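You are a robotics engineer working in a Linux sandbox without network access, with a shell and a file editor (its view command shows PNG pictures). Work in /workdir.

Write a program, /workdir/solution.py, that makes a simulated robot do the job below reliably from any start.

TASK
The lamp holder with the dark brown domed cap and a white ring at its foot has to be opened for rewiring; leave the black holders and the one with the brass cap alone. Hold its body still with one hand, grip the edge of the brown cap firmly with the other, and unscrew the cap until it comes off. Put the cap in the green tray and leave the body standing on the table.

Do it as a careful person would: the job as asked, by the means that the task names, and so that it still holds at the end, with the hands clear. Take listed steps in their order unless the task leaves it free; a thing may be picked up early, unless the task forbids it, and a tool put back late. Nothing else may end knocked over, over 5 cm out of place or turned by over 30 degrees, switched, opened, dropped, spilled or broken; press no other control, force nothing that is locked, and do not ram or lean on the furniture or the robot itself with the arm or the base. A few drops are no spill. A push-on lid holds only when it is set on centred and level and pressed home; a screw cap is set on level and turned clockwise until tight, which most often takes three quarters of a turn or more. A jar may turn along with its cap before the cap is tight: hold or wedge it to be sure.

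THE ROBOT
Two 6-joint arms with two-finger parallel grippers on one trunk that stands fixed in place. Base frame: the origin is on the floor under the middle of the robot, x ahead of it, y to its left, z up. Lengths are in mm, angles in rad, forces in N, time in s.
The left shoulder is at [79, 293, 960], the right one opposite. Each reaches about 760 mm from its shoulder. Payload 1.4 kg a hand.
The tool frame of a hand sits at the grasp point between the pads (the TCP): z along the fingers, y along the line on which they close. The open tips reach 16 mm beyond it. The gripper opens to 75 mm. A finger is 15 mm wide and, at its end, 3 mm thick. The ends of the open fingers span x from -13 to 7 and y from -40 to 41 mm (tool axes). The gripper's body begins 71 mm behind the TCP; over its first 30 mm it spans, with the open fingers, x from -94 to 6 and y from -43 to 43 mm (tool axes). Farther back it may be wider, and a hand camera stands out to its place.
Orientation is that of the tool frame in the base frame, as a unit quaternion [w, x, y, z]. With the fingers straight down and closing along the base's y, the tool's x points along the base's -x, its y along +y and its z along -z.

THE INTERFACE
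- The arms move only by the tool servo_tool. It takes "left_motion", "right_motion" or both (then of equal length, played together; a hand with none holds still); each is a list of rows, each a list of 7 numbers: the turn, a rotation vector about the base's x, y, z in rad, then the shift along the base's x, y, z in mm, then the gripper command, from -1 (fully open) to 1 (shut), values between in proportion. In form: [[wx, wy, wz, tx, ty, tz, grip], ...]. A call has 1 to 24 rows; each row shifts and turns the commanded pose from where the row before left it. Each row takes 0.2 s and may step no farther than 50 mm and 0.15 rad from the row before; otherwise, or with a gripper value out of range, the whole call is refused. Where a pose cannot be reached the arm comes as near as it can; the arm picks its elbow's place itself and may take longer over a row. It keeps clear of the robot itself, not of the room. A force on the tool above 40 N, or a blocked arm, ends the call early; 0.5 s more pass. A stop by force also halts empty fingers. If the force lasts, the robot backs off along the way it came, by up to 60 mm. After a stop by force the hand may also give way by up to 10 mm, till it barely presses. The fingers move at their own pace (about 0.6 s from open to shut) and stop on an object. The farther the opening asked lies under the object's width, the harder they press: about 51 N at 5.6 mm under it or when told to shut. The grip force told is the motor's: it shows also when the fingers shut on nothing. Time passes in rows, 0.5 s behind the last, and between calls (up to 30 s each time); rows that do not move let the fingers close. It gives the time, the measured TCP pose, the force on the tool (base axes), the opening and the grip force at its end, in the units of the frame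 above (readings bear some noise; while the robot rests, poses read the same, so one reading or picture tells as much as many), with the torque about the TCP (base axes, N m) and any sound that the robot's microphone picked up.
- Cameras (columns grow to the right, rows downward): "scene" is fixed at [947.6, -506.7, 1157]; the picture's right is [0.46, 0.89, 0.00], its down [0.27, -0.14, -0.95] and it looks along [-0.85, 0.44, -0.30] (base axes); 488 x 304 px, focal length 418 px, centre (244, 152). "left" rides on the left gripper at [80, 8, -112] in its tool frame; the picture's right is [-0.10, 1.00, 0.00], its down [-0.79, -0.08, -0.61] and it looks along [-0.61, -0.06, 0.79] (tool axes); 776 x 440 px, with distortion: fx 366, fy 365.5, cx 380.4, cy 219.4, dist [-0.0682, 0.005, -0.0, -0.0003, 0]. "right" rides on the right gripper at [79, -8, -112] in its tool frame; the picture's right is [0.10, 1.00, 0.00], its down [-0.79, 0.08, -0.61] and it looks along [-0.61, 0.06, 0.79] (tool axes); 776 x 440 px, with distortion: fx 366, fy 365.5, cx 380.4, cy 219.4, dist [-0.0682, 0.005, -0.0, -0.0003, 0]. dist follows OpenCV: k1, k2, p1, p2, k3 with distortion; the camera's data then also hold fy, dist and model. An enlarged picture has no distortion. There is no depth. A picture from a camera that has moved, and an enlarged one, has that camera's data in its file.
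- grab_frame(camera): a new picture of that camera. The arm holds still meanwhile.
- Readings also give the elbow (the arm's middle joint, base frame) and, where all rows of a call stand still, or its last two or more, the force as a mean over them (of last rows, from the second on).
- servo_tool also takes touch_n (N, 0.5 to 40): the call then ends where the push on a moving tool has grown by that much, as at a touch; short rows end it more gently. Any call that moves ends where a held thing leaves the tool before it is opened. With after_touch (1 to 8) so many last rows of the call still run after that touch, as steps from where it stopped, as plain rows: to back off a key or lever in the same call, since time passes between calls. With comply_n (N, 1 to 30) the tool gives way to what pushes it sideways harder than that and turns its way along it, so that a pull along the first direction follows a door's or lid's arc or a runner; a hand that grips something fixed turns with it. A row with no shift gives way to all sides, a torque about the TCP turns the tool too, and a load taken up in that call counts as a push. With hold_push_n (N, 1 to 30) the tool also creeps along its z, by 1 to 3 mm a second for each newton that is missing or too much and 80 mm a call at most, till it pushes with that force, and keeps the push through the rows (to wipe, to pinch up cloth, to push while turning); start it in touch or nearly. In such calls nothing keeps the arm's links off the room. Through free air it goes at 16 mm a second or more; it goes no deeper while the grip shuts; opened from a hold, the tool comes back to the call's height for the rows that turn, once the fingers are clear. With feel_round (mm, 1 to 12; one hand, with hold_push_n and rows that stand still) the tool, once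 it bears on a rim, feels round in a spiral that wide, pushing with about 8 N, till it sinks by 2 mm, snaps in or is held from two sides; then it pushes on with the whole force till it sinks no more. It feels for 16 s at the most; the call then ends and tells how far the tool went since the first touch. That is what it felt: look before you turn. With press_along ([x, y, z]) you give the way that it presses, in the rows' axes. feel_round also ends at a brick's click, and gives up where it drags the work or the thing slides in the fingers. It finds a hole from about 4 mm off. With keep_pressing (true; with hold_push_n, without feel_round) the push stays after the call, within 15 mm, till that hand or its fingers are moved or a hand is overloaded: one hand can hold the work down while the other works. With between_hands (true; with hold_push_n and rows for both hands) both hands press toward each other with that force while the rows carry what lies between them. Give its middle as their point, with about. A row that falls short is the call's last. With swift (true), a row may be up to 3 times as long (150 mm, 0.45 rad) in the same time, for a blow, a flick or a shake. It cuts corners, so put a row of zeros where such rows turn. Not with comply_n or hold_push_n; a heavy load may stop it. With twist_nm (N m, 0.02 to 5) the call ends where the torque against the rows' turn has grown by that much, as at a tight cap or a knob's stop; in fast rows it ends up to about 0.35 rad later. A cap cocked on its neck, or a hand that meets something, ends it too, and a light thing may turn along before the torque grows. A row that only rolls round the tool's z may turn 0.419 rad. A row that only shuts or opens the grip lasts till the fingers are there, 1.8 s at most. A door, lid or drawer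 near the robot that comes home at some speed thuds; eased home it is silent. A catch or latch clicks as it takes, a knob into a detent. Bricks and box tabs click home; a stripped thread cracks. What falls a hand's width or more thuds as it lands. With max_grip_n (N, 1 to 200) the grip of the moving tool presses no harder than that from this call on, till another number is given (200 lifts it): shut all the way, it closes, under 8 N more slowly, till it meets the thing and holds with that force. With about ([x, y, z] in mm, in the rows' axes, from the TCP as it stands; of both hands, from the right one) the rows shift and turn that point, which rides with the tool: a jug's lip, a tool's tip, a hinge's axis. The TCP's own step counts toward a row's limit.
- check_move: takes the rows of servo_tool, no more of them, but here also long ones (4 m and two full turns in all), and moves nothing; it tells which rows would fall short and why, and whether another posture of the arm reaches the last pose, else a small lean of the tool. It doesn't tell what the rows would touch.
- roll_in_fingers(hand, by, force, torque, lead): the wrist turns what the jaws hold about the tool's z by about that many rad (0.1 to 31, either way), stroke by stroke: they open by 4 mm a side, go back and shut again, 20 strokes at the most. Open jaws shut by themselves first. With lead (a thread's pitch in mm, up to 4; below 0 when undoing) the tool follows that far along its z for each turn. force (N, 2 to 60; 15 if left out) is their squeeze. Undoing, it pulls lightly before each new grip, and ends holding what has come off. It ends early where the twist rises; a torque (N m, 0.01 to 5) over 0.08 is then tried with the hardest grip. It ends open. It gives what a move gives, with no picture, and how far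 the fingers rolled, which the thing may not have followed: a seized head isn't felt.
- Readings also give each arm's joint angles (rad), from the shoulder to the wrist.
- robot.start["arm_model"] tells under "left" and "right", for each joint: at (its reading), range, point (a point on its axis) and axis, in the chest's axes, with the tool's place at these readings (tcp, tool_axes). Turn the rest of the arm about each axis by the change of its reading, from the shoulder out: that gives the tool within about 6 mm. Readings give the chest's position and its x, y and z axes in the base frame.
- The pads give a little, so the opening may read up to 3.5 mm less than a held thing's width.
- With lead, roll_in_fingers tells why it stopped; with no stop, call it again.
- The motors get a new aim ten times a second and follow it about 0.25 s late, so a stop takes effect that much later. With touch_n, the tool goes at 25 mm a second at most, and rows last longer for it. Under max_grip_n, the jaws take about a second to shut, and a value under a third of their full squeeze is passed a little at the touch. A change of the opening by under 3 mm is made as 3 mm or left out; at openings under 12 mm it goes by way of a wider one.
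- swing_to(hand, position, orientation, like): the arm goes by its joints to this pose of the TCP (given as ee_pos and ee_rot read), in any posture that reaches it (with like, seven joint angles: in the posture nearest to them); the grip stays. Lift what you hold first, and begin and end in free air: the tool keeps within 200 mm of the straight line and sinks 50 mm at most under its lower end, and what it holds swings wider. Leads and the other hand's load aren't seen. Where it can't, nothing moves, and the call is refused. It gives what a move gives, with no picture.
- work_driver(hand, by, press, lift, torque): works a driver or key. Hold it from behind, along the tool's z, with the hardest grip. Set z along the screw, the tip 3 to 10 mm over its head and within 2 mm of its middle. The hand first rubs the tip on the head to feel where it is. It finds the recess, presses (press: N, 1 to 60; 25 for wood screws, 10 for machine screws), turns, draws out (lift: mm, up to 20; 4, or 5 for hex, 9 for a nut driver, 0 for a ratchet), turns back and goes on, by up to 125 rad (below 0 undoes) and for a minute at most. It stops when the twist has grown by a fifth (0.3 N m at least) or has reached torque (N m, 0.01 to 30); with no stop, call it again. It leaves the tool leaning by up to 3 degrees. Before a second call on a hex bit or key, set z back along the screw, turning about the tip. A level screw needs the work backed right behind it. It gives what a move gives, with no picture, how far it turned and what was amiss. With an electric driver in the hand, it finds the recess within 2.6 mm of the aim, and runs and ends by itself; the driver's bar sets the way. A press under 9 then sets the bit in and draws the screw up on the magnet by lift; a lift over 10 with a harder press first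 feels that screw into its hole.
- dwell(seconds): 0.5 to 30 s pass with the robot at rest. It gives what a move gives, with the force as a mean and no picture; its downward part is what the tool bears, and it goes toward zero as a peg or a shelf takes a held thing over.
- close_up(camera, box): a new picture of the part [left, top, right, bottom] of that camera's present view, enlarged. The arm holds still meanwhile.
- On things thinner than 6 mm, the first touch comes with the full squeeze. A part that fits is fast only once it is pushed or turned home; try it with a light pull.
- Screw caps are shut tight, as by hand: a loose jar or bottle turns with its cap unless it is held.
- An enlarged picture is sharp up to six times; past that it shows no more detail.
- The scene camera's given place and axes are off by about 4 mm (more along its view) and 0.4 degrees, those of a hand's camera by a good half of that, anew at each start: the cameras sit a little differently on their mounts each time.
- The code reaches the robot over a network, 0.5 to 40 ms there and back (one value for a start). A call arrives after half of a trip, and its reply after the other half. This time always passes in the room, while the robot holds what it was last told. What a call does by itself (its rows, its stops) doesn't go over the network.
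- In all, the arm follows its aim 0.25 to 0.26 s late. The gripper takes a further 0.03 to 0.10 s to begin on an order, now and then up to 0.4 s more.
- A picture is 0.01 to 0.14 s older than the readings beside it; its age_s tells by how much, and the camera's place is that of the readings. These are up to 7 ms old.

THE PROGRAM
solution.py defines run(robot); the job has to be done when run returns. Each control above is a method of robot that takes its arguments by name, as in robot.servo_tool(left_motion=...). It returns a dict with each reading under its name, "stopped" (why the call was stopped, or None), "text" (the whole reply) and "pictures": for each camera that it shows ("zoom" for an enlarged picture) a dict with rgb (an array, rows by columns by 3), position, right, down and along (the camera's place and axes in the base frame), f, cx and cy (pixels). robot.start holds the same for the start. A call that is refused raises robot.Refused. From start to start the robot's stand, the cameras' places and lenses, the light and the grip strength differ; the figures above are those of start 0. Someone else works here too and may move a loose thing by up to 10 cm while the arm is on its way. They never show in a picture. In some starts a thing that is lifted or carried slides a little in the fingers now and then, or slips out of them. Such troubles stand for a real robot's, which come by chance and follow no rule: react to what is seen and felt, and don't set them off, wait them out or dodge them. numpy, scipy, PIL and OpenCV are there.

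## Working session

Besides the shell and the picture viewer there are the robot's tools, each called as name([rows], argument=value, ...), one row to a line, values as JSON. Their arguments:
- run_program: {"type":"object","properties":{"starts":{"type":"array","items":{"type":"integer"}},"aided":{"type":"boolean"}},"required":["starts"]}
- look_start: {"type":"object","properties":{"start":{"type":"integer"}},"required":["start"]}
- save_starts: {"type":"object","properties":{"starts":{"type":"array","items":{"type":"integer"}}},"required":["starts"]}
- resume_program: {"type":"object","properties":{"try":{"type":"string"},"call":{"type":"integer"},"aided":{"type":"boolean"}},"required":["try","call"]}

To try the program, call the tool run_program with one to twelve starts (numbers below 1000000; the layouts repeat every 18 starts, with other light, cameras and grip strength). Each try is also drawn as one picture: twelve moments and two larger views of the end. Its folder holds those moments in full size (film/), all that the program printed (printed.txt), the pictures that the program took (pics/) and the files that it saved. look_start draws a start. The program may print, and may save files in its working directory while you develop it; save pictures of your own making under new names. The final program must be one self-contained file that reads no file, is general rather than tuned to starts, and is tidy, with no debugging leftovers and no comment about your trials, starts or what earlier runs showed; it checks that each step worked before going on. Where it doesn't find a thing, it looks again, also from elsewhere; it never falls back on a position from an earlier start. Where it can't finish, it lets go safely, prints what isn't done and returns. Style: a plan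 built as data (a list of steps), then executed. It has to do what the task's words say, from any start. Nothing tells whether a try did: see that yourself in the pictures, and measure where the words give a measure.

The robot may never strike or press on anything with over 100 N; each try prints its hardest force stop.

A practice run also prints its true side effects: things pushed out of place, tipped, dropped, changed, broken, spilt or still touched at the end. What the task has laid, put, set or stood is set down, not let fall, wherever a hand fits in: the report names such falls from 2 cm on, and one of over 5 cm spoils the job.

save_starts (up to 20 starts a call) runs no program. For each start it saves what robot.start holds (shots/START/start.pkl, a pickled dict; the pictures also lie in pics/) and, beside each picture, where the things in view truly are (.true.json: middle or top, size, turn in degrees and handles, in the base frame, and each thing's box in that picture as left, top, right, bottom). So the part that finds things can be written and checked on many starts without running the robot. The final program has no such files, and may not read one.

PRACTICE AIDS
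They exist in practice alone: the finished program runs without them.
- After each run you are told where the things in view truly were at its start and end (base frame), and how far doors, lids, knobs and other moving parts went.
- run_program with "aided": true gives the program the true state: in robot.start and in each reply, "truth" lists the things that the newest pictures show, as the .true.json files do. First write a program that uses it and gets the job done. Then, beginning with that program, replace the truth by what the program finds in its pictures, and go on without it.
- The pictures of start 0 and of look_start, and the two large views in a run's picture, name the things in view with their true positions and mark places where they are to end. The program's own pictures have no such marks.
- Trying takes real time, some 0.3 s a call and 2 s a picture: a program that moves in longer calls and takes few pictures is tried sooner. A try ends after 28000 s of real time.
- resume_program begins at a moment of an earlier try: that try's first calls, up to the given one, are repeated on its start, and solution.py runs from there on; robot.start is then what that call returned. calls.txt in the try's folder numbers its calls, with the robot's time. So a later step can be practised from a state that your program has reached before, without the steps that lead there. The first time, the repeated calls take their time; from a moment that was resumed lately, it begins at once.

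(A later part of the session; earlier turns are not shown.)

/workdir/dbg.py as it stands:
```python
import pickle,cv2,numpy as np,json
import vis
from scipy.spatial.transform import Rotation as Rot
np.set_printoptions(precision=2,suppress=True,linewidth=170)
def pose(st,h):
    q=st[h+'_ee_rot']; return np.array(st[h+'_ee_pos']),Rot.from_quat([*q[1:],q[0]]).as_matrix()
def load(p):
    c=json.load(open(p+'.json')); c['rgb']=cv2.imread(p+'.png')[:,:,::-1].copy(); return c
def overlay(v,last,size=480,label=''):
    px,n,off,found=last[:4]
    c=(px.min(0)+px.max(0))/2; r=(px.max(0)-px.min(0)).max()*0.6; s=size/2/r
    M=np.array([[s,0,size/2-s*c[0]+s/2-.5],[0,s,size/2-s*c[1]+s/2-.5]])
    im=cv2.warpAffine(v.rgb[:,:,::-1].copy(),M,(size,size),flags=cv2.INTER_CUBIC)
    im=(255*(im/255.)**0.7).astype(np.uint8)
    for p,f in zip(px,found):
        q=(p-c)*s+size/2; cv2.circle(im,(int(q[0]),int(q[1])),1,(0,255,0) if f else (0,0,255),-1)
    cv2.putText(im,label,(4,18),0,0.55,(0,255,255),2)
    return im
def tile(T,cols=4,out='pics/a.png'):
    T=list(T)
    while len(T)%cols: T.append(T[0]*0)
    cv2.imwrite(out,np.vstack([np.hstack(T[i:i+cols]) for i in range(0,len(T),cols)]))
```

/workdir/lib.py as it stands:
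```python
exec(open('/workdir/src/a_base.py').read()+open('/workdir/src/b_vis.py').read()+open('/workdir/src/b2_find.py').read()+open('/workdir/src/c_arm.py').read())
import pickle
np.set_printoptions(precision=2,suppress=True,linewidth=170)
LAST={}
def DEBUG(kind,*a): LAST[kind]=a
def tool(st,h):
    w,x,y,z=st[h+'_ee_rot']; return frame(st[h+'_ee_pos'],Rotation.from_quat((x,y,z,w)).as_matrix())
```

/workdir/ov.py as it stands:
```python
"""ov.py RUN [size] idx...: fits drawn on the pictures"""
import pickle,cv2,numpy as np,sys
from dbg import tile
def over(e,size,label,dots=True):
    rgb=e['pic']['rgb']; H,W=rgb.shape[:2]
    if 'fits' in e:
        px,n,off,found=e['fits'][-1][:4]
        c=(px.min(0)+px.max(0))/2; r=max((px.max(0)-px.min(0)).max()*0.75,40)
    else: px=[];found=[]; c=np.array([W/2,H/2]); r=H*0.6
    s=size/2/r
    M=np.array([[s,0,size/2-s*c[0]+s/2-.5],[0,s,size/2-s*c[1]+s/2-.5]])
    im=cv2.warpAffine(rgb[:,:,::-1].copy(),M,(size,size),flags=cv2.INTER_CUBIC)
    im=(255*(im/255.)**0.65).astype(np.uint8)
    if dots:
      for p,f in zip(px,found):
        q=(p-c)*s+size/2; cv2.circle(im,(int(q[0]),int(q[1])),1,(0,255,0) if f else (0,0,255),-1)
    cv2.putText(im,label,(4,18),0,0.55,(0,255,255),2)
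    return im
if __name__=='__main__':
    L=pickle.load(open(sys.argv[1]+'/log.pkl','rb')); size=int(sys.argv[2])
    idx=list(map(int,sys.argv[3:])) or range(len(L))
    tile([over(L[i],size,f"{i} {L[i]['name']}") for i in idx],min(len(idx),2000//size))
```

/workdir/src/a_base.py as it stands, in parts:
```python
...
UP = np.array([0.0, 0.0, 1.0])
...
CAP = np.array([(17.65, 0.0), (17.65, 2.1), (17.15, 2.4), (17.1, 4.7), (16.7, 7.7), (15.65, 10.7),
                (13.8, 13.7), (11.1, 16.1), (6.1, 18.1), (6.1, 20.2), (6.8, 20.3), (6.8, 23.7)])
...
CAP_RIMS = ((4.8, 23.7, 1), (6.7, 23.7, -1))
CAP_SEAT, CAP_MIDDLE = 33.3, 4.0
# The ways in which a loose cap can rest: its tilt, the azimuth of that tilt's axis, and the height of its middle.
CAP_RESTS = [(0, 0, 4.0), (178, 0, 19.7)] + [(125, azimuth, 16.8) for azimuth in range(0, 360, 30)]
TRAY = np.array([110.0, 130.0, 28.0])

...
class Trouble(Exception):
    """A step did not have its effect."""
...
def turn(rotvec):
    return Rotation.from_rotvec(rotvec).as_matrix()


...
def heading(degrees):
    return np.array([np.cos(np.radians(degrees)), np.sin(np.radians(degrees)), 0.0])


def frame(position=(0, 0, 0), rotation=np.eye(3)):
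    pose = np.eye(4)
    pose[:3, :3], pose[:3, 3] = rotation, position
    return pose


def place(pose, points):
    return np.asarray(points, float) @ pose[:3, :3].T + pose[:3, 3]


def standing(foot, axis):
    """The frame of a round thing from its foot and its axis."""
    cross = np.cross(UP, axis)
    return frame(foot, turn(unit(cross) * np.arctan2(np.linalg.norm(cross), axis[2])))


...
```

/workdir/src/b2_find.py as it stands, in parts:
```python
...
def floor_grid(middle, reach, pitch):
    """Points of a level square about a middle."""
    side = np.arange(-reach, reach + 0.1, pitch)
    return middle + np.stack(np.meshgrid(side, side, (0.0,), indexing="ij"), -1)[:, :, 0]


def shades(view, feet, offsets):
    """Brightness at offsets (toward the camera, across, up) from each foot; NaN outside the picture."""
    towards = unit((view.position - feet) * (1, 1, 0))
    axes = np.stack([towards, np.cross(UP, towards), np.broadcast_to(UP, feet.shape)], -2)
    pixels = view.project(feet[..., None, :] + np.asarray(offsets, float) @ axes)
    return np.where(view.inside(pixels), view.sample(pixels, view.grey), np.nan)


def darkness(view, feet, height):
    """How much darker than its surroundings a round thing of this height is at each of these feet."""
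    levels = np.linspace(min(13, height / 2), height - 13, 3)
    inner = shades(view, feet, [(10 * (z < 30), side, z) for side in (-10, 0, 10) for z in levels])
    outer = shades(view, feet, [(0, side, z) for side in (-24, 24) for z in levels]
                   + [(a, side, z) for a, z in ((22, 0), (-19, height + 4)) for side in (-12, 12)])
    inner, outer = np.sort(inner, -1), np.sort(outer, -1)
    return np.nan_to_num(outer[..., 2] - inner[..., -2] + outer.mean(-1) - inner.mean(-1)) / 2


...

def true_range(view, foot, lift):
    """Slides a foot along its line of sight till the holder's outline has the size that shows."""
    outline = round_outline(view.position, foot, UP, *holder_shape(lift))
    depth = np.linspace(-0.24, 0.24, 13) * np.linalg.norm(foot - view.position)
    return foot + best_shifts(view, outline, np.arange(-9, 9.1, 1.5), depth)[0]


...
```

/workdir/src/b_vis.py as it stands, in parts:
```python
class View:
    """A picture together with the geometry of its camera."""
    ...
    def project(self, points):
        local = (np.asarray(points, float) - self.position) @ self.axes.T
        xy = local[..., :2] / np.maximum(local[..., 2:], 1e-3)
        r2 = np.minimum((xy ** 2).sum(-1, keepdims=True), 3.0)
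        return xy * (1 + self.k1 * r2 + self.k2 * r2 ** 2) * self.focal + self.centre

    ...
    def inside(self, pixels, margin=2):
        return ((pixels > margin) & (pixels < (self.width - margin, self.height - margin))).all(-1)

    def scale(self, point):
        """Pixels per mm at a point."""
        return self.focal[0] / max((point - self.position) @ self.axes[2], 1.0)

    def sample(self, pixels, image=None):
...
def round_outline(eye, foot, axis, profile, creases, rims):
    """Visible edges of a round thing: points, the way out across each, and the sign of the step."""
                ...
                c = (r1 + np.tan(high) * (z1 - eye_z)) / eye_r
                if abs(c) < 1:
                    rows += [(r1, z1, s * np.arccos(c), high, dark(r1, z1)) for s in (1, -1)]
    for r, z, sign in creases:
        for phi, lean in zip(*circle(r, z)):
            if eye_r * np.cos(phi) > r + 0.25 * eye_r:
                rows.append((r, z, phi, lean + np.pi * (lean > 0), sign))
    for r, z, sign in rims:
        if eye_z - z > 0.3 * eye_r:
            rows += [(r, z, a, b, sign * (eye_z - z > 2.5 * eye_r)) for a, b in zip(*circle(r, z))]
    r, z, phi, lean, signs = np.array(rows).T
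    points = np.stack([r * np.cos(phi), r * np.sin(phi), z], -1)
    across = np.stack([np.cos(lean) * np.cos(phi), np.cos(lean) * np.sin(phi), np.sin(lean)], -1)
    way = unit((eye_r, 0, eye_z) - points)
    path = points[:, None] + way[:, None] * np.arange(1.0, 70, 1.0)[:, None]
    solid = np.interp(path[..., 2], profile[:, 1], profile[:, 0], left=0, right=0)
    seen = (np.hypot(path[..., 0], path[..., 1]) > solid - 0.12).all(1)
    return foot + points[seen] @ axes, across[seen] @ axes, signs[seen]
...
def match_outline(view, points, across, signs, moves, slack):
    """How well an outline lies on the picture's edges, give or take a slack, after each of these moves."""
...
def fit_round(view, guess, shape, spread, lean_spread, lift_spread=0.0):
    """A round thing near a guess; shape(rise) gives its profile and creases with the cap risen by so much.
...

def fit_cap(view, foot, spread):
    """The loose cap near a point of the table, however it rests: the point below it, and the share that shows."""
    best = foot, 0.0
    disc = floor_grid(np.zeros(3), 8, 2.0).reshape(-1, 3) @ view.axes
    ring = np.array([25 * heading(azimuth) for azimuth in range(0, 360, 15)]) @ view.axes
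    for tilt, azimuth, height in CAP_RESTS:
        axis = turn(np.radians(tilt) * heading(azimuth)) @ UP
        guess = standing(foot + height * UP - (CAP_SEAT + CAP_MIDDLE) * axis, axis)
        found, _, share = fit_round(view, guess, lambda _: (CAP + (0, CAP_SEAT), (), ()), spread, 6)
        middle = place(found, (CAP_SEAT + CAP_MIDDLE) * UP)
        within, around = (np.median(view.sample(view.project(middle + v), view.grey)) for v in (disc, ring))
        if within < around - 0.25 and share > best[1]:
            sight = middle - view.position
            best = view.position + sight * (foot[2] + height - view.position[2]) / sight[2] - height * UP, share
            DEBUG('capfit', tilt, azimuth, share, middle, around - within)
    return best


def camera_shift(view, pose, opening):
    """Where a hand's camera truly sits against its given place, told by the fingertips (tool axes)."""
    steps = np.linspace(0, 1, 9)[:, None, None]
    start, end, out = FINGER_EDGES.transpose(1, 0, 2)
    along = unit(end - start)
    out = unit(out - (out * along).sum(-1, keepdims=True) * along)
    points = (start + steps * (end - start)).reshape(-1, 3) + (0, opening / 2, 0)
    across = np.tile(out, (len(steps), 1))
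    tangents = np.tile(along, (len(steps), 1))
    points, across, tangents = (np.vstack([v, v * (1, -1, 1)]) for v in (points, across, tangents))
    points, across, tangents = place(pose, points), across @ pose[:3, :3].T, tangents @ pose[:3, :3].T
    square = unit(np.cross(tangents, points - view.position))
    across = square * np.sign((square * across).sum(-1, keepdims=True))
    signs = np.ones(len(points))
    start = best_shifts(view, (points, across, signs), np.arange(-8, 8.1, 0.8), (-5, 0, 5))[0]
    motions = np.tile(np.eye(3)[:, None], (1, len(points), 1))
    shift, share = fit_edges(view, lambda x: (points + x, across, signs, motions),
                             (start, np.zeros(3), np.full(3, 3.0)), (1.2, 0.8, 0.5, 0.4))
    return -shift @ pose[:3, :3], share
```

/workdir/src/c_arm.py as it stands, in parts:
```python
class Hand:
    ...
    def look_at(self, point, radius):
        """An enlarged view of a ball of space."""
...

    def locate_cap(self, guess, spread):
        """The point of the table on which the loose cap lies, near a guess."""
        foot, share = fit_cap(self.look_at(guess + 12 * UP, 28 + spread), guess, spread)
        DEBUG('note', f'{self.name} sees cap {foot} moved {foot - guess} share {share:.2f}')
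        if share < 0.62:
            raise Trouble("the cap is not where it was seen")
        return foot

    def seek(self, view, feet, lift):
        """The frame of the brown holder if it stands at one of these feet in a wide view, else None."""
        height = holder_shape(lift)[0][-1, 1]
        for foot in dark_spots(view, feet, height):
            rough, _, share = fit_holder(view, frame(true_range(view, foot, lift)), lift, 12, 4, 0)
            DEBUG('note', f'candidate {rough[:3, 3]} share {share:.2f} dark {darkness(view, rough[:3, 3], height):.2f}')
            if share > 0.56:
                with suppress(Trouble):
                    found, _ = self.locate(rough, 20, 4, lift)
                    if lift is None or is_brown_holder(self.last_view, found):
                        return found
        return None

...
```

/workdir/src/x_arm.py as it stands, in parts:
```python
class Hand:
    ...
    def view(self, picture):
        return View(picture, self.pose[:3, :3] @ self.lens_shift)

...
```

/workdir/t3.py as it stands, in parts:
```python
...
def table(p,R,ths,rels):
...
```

View /workdir/pics/a.png

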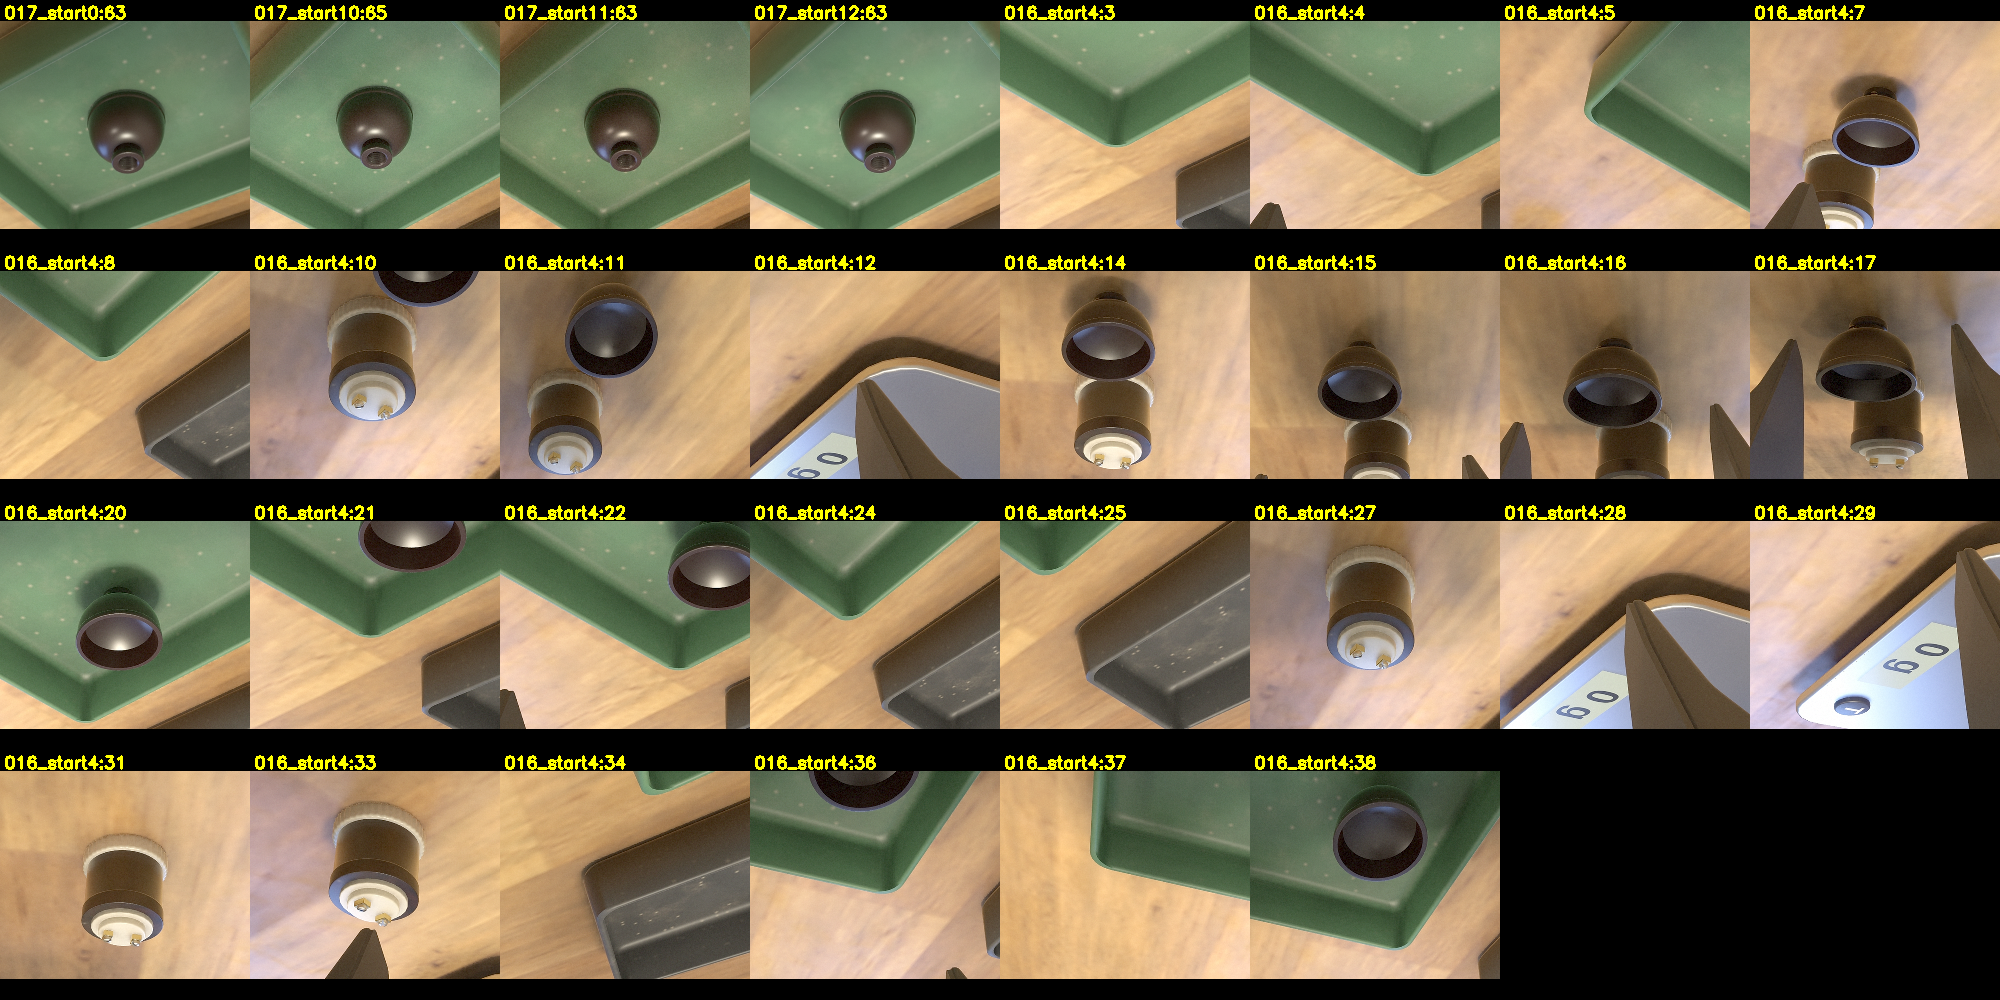

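```bash
cd /workdir && cp -r src src_bak4 && python - <<'E'
import re
p='src/b_vis.py'; s=open(p).read()
s=s.replace("""        if eye_z - z > 0.3 * eye_r:
            rows += [(r, z, a, b, sign * (eye_z - z > 2.5 * eye_r))""","""        if abs(eye_z - z) > 0.3 * eye_r:
            rows += [(r, z, a, b, sign * (eye_z - z > 2.5 * eye_r))""")
a=s.index("def fit_cap("); b=s.index("def camera_shift")
s=s[:a]+s[b:]
open(p,'w').write(s)
p='src/b2_find.py'; s=open(p).read()
a=s.index("def darkness("); b=s.index("def true_range")
s=s[:a]+'''def holder_darkness(view, feet, height):
    """How much darker than its surroundings a holder of this height is at each of these feet."""
    levels = np.linspace(min(13, height / 2), height - 13, 3)
    inner = shades(view, feet, [(10 * (z < 30), side, z) for side in (-10, 0, 10) for z in levels])
    outer = shades(view, feet, [(0, side, z) for side in (-24, 24) for z in levels]
                   + [(a, side, z) for a, z in ((22, 0), (-19, height + 4)) for side in (-12, 12)])
    inner, outer = np.sort(inner, -1), np.sort(outer, -1)
    return np.nan_to_num(outer[..., 2] - inner[..., -2] + outer.mean(-1) - inner.mean(-1)) / 2


def cap_darkness(view, feet, height):
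    """How much darker than its surroundings a ball of the cap's size is at each of these feet."""
    circle = np.array([heading(azimuth) for azimuth in range(0, 360, 20)]) @ view.axes
    inner, outer = (view.sample(view.project(feet[..., None, :] + height / 2 * UP + offsets), view.grey)
                    for offsets in (np.vstack([6 * circle[::2], 13 * circle]), 24 * circle))
    return (np.percentile(outer, 30, -1) - np.percentile(inner, 70, -1) + outer.mean(-1) - inner.mean(-1)) / 2


def dark_spots(view, feet, darkness, height):
    """The few places among these feet where a dark round thing most likely stands."""
    feet = feet.reshape(-1, 3)
    feet = feet[view.inside(view.project(feet))]
    if not len(feet):
        return []
    score, pixels, spots = darkness(view, feet, height), view.project(feet + height / 2 * UP), []
    while len(spots) < 4 and score.max() > 0.3:
        best = score.argmax()
        spots.append(feet[best])
        DEBUG('spot', feet[best], score[best])
        score[np.linalg.norm(pixels - pixels[best], axis=1) < 30 * view.scale(feet[best])] = 0
    return spots


def fit_cap(view, foot, spread):
    """The loose cap near a point of the table, however it rests: the frame of its middle, and how well it shows."""
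    best = frame(foot), 0.0
    shape = CAP + (0, CAP_SEAT), (), np.add(CAP_RIMS + CAP_MOUTH, (0, CAP_SEAT, 0))
    for tilt, azimuth, height in CAP_RESTS:
        axis = turn(np.radians(tilt) * heading(azimuth)) @ UP
        guess = standing(foot + (CAP[-1, 1] / 2) * UP - (CAP_SEAT + CAP[-1, 1] / 2) * axis, axis)
        found, _, share = fit_round(view, guess, lambda _: shape, spread, 6)
        middle = place(found, (CAP_SEAT + CAP_MIDDLE) * UP)
        sight = middle - view.position
        middle = view.position + sight * (foot[2] + height - view.position[2]) / sight[2]
        edges = round_outline(view.position, found[:3, 3], found[:3, 2], *shape)
        DEBUG('caphyp', tilt, azimuth, share, match_outline(view, *edges, np.zeros((1, 1, 3)), 0.8)[0], cap_darkness(view, middle - height * UP, 24), np.linalg.norm(middle - view.position) / np.linalg.norm(sight))
        if share > best[1]:
            best = frame(middle, found[:3, :3]), share
            DEBUG('capfit', tilt, azimuth, share, middle)
    return best


'''+s[b:]
open(p,'w').write(s)
p='src/a_base.py'; s=open(p).read()
s=s.replace("CAP_SEAT, CAP_MIDDLE","CAP_MOUTH = ((15.8, 0.0, 1),)\nCAP_SEAT, CAP_MIDDLE")
open(p,'w').write(s)
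E
cat > t28.py <<'E'
from lib import *
import lib,glob,sys,re,time
from dbg import tile
from ov import over
from multiprocessing import Pool
S=pickle.load(open('caps.pkl','rb'))
def one(s):
    name,pic,g,n=s
    H=[]; F={}
    def D(k,*a):
        if k=='fit': F['last']=a
        if k=='caphyp': H.append(a)
        if k=='capfit': F['best']=F['last']
    lib.DEBUG=D
    v=View(pic); t=time.time()
    sp=dark_spots(v,floor_grid(g,40,3.0),cap_darkness,24)
    if not sp: return name+' no spot',over(dict(pic=pic),250,name)
    f,sh=fit_cap(v,sp[0],12)
    H.sort(key=lambda h:-h[2])
    return f"{name} dark {cap_darkness(v,sp[0],24):.2f} moved {(f[:3,3]-sp[0])[:2]} "+' | '.join('%d/%d s%.2f m%.2f d%.2f r%.2f'%h for h in H[:2])+' %.1fs'%(time.time()-t),over(dict(pic=pic,fits=[F['best']]),250,name)
with Pool(8) as p: R=p.map(one,S)
for r in R: print(r[0])
tile([r[1] for r in R],8)
E
nproc; OMP_NUM_THREADS=1 python t28.py
```

```text
2
017_start0:63 dark 0.71 moved [10.01 -9.33] 0/0 s0.82 m0.29 d0.17 r1.06 | 125/90 s0.42 m0.25 d0.62 r0.98 17.6s
017_start10:65 dark 0.77 moved [  8.25 -10.04] 0/0 s0.71 m0.32 d0.46 r1.06 | 125/30 s0.53 m0.24 d0.72 r0.96 18.3s
017_start11:63 dark 0.76 moved [11.18 -8.92] 0/0 s0.83 m0.30 d0.39 r1.05 | 125/30 s0.48 m0.25 d0.75 r0.97 14.5s
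017_start12:63 dark 0.77 moved [ 9.36 -8.39] 0/0 s0.71 m0.32 d0.42 r1.08 | 125/30 s0.48 m0.23 d0.74 r0.97 11.0s
016_start4:3 dark 0.44 moved [-8.78 -8.8 ] 125/180 s0.23 m0.14 d0.27 r0.99 | 125/30 s0.19 m0.09 d0.08 r0.99 20.6s
016_start4:4 dark 0.44 moved [-9.17 -1.37] 125/180 s0.28 m0.12 d0.24 r0.97 | 0/0 s0.20 m0.10 d0.37 r1.00 19.7s
016_start4:5 dark 0.35 moved [1.94 3.92] 125/180 s0.39 m0.21 d0.22 r0.99 | 125/240 s0.18 m0.08 d0.27 r1.00 14.4s
016_start4:7 dark 0.88 moved [ 1.61 -0.7 ] 178/0 s0.94 m0.26 d0.81 r1.08 | 125/210 s0.53 m0.27 d0.73 r1.03 16.8s
016_start4:8 dark 0.38 moved [ 7.09 10.44] 125/270 s0.35 m0.20 d0.06 r1.00 | 125/180 s0.28 m0.11 d0.09 r0.97 20.4s
016_start4:10 dark 0.57 moved [ 2.95 -5.98] 125/210 s0.39 m0.22 d0.49 r1.03 | 125/180 s0.37 m0.15 d0.46 r0.94 20.0s
016_start4:11 dark 0.57 moved [-2.94 13.77] 125/180 s0.44 m0.14 d0.45 r0.96 | 178/0 s0.43 m0.11 d0.12 r1.02 13.8s
016_start4:12 dark 0.47 moved [-12.22  22.33] 125/330 s0.24 m0.08 d-0.58 r0.96 | 0/0 s0.21 m0.08 d-0.23 r0.98 14.8s
016_start4:14 dark 0.75 moved [1.2  3.03] 125/180 s0.42 m0.24 d0.76 r0.98 | 0/0 s0.40 m0.18 d0.60 r1.03 17.3s
016_start4:15 dark 0.57 moved [0.13 3.75] 178/0 s0.85 m0.24 d0.54 r1.06 | 125/0 s0.43 m0.19 d0.56 r1.00 16.5s
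016_start4:16 dark 0.63 moved [1.79 5.12] 178/0 s0.76 m0.24 d0.52 r1.05 | 125/180 s0.48 m0.23 d0.56 r1.05 15.6s
016_start4:17 dark 0.76 moved [-8.03 -6.51] 0/0 s0.39 m0.18 d0.39 r1.13 | 125/210 s0.37 m0.13 d0.48 r0.94 11.3s
016_start4:20 dark 0.53 moved [ 11.21 -12.13] 178/0 s0.85 m0.18 d0.13 r1.09 | 125/210 s0.43 m0.18 d0.08 r1.06 15.2s
016_start4:21 no spot
016_start4:22 dark 0.31 moved [-5.25 -1.77] 125/180 s0.20 m0.11 d0.22 r0.98 | 125/270 s0.15 m0.05 d-0.03 r1.04 16.2s
016_start4:24 dark 0.37 moved [ 6.28 13.51] 125/270 s0.30 m0.18 d0.02 r0.98 | 125/180 s0.27 m0.11 d0.05 r0.96 15.1s
016_start4:25 dark 0.33 moved [ 9.41 -1.6 ] 125/210 s0.24 m0.10 d0.28 r1.01 | 125/240 s0.21 m0.10 d0.12 r1.02 18.4s
016_start4:27 dark 0.66 moved [-2.17  3.59] 125/180 s0.41 m0.13 d0.58 r0.94 | 0/0 s0.38 m0.15 d0.41 r1.01 13.3s
016_start4:28 dark 0.41 moved [0.12 2.57] 125/180 s0.26 m0.15 d0.10 r0.99 | 125/270 s0.23 m0.12 d-0.18 r0.98 10.8s
016_start4:29 dark 0.36 moved [ 5.07 15.65] 125/270 s0.19 m0.11 d0.26 r0.97 | 178/0 s0.17 m0.09 d-0.11 r1.00 17.8s
016_start4:31 dark 0.88 moved [  0.76 -14.61] 0/0 s0.39 m0.21 d0.75 r1.03 | 125/0 s0.37 m0.18 d0.77 r0.97 15.0s
016_start4:33 dark 0.89 moved [-5.04  5.91] 125/240 s0.40 m0.18 d0.79 r0.96 | 0/0 s0.39 m0.21 d0.61 r1.02 13.3s
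016_start4:34 dark 0.41 moved [6.2  1.64] 125/330 s0.22 m0.10 d0.36 r0.99 | 125/90 s0.21 m0.09 d0.39 r1.02 11.5s
016_start4:36 dark 0.41 moved [ 8.91 17.74] 125/270 s0.34 m0.16 d-0.22 r0.97 | 125/180 s0.32 m0.18 d0.11 r0.97 10.6s
016_start4:37 dark 0.34 moved [ 2.63 -4.16] 125/180 s0.30 m0.19 d0.25 r0.98 | 125/330 s0.21 m0.13 d0.24 r0.97 10.3s
016_start4:38 dark 0.38 moved [ 8.44 19.27] 125/270 s0.37 m0.17 d-0.18 r0.97 | 125/180 s0.35 m0.18 d0.09 r0.97 9.8s
```

View /workdir/pics/a.png

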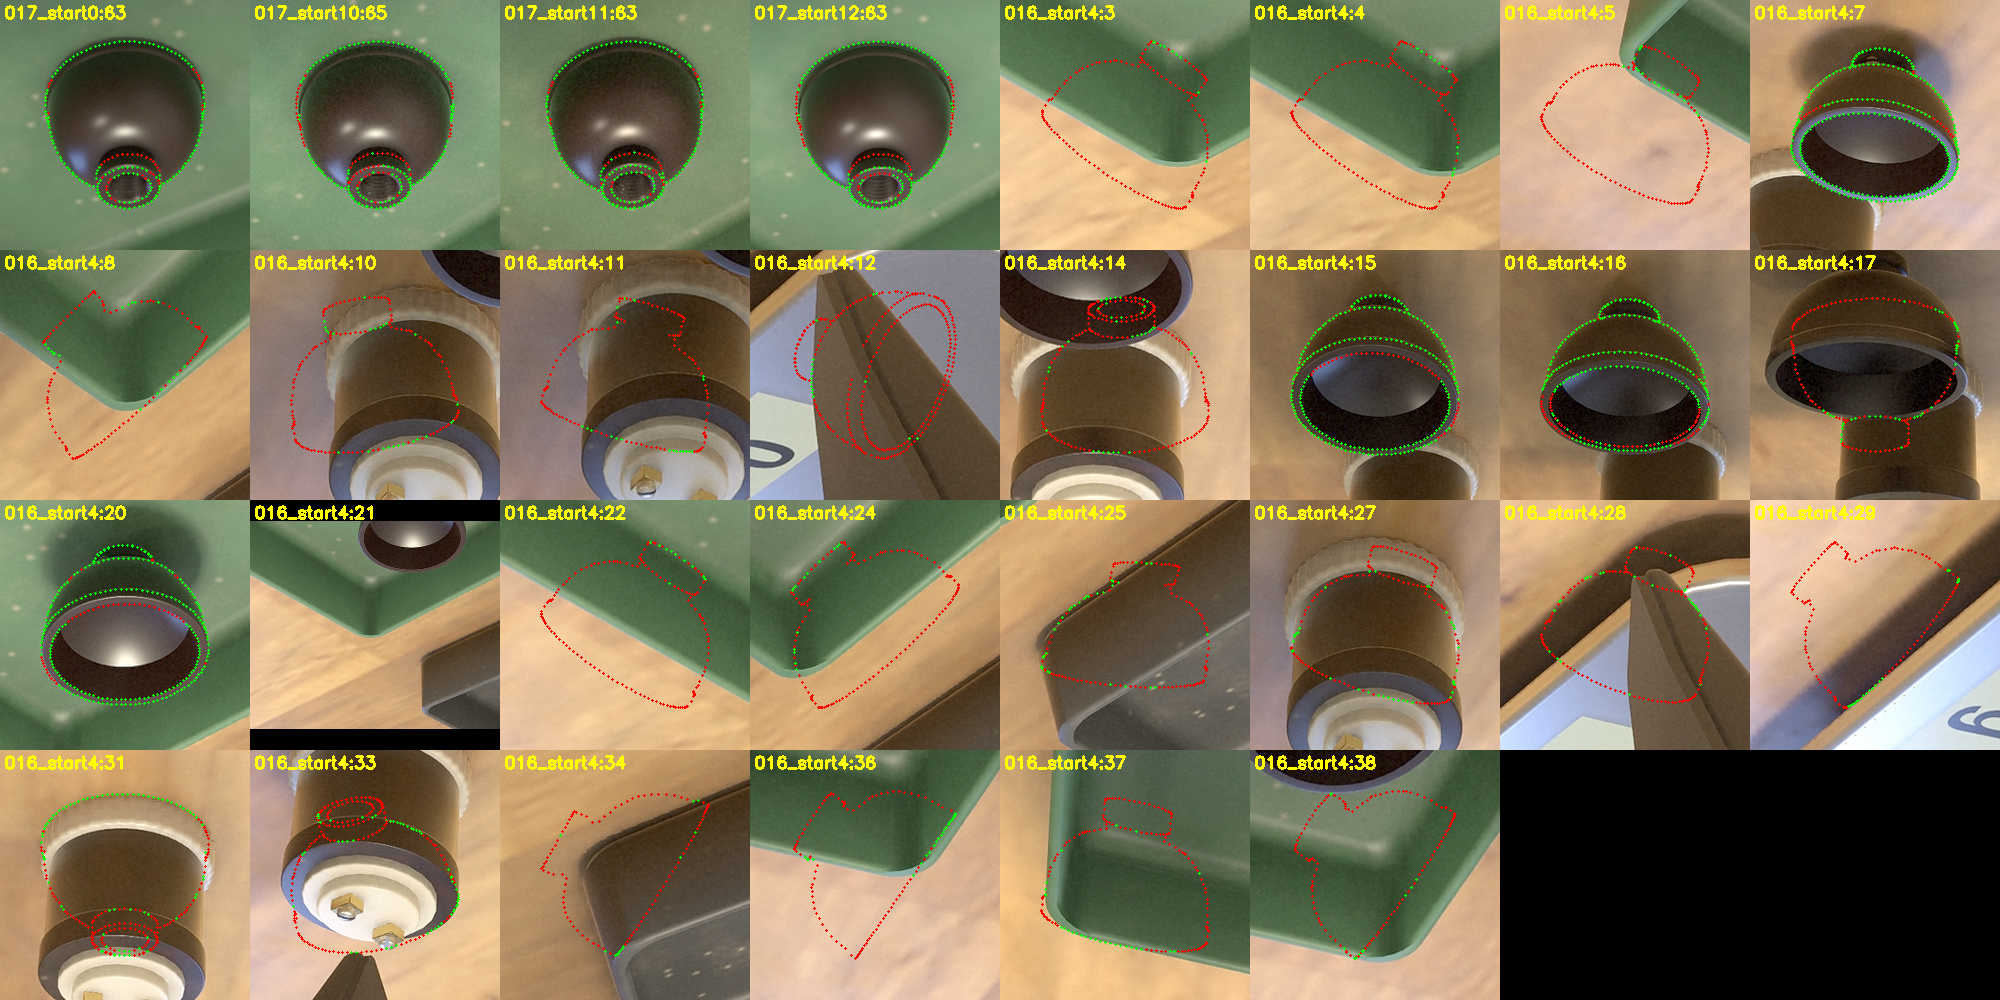

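```bash
cd /workdir && python - <<'E'
p='src/b2_find.py'; s=open(p).read()
a=s.index("def fit_cap("); b=s.index("def true_range")
s=s[:a]+'''def fit_cap(view, guess, spread):
    """The frame of the loose cap's middle near a guess, and the share of its outline that shows."""
    shape = CAP + (0, CAP_SEAT), (), np.add(CAP_RIMS + CAP_MOUTH, (0, CAP_SEAT, 0))
    middle = frame((CAP_SEAT + CAP_MIDDLE) * UP)
    found, _, share = fit_round(view, guess @ np.linalg.inv(middle), lambda _: shape, spread, 6)
    return found @ middle, share


def cap_rests(foot):
    """The frames in which the loose cap may lie about a point of the table."""
    for tilt, azimuth in [(0, 0), (178, 0)] + [(125, azimuth) for azimuth in range(0, 360, 30)]:
        axis = turn(np.radians(tilt) * heading(azimuth)) @ UP
        yield standing(foot + CAP[-1, 1] / 2 * (UP - axis) + CAP_MIDDLE * axis, axis)


def cap_foot(cap):
    """The point right below the cap's middle at the level of its lowest part."""
    drop = CAP[:, 0] * np.hypot(*cap[:2, 2]) - (CAP[:, 1] - CAP_MIDDLE) * cap[2, 2]
    return cap[:3, 3] - drop.max() * UP


'''+s[b:]
s=s.replace("score.max() > 0.3:","score.max() > 0.33:")
open(p,'w').write(s)
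p='src/a_base.py'; s=open(p).read()
a=s.index("# The ways in which a loose cap"); b=s.index("TRAY = np")
s=s[:a]+s[b:]
open(p,'w').write(s)
p='src/c_arm.py'; s=open(p).read()
a=s.index("    def locate_cap("); b=s.index("    def seek(")
s=s[:a]+'''    def locate_cap(self, guesses, spread):
        """The frame of the loose cap near one of these guesses, which all lie close together."""
        view = self.look_at(guesses[0][:3, 3], 32 + spread)
        for guess in guesses:
            cap, share = fit_cap(view, guess, spread)
            DEBUG('note', f'{self.name} sees cap {cap[:3, 3]} moved {cap[:3, 3] - guess[:3, 3]} axis {cap[:3, 2] * 10} share {share:.2f}')
            if share > 0.58:
                return cap
        raise Trouble("the cap is not where it was seen")

'''+s[b:]
s=s.replace("dark_spots(view, feet, height)","dark_spots(view, feet, holder_darkness, height)").replace("dark {darkness(view","dark {holder_darkness(view")
open(p,'w').write(s)
E
cat > t29.py <<'E'
from lib import *
import lib,glob,sys,re,time
from dbg import tile
L=pickle.load(open('runs/016_start4/log.pkl','rb'))
P=[(i,e) for i,e in enumerate(L) if e['name']=='left']
T=[]
for i,e in P:
    v=View(e['pic']); c=v.position+v.axes[2]*(762-v.position[2])/v.axes[2][2]
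    sp=dark_spots(v,floor_grid(c,150,4.0),cap_darkness,24)
    im=v.rgb[:,:,::-1].copy()
    for k,s in enumerate(sp):
        p=v.project(s+12*UP).astype(int); cv2.circle(im,tuple(p),20,(0,0,255),2); cv2.putText(im,'%d %.2f'%(k,cap_darkness(v,s,24)),tuple(p+20),0,0.8,(0,255,255),2)
    cv2.putText(im,str(i),(5,25),0,1,(0,255,255),2)
    T.append(cv2.resize(im,(500,283)))
tile(T,4)
E
python t29.py
```

```text
(no output)
```

View /workdir/pics/a.png

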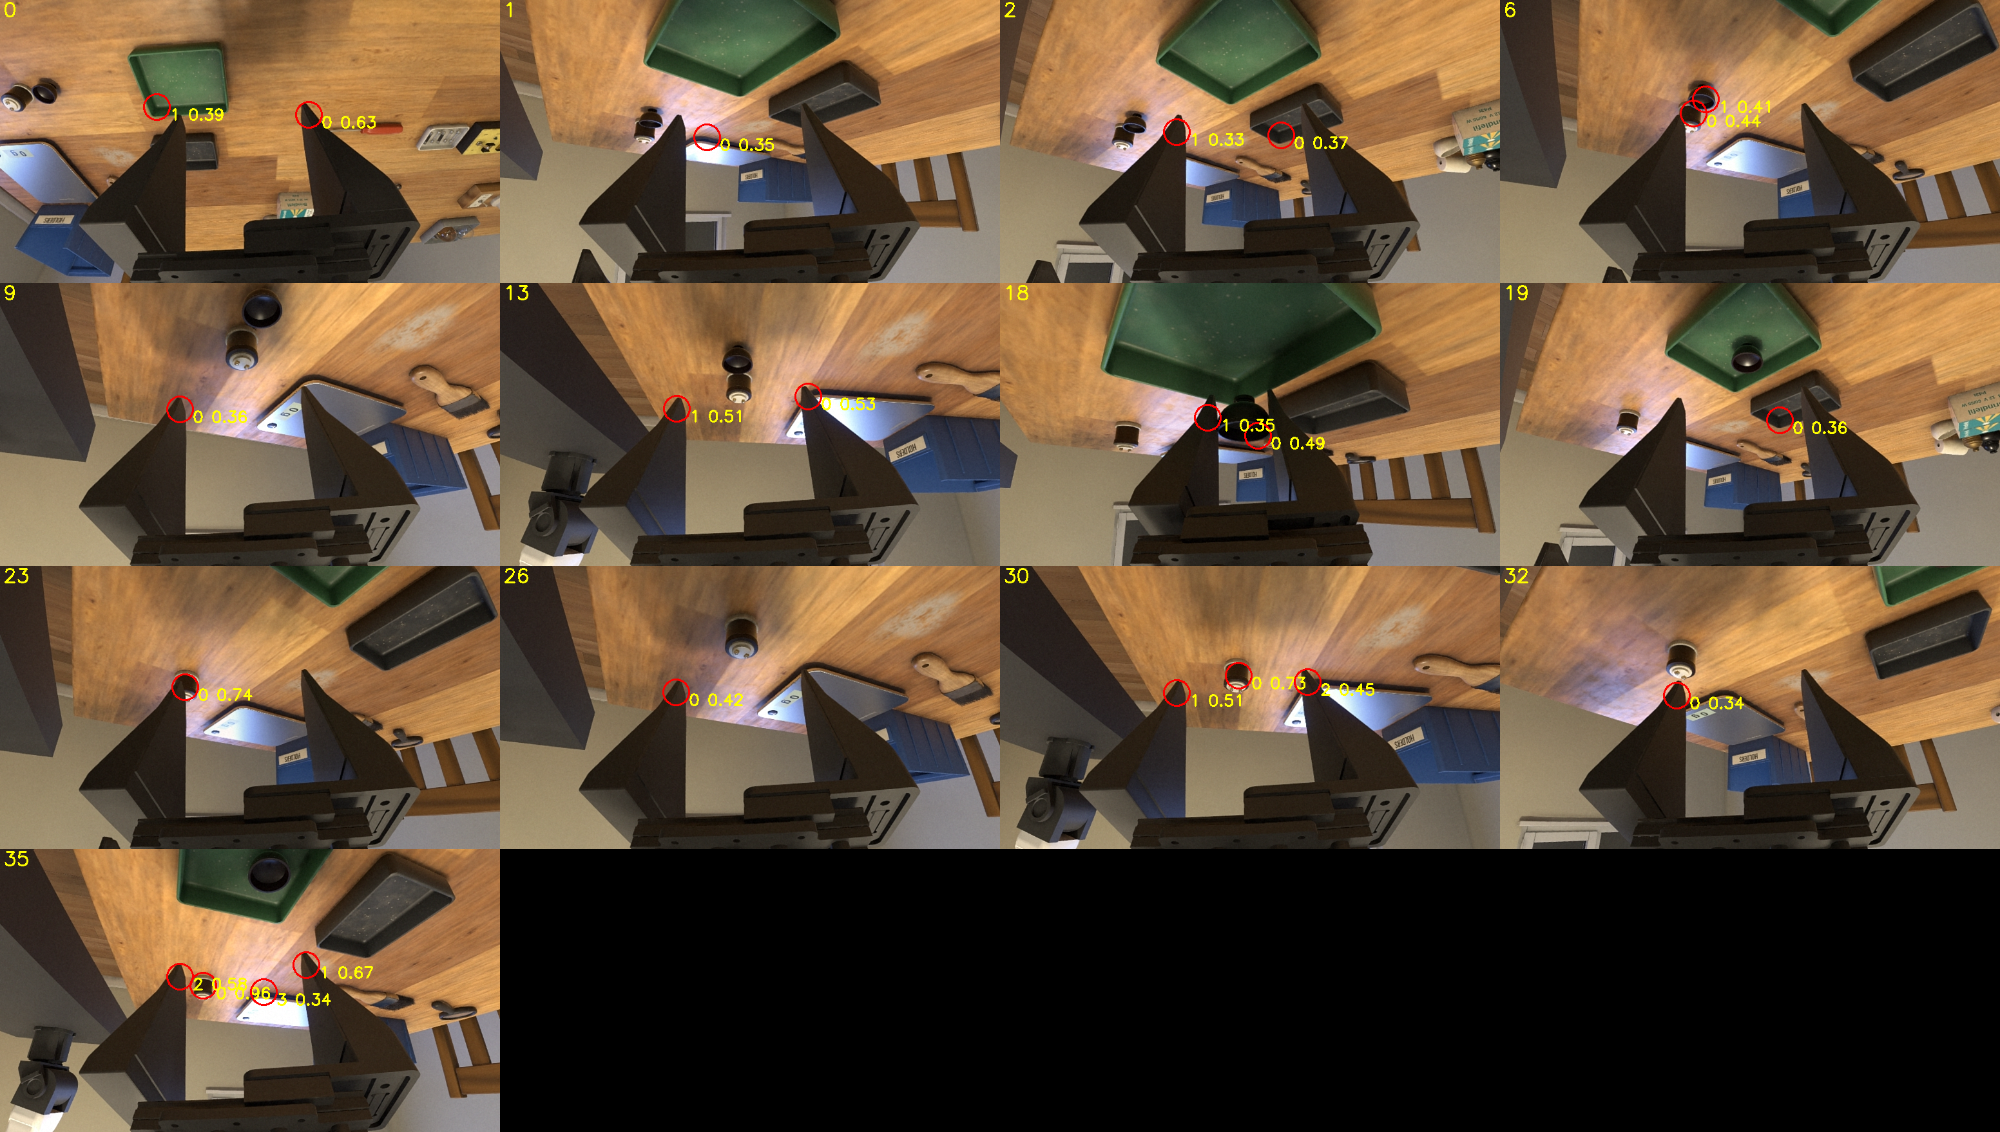

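```bash
cd /workdir && sed -i 's/sp=dark_spots(v,floor_grid(c,150,4.0),cap_darkness,24)/F=floor_grid(np.append(v.position[:2],768),300,4.0).reshape(-1,3); sp=dark_spots(v,F[np.linalg.norm(F-v.position,axis=1)<380],cap_darkness,24)/' t29.py && python t29.py
```

```text
(no output)
```

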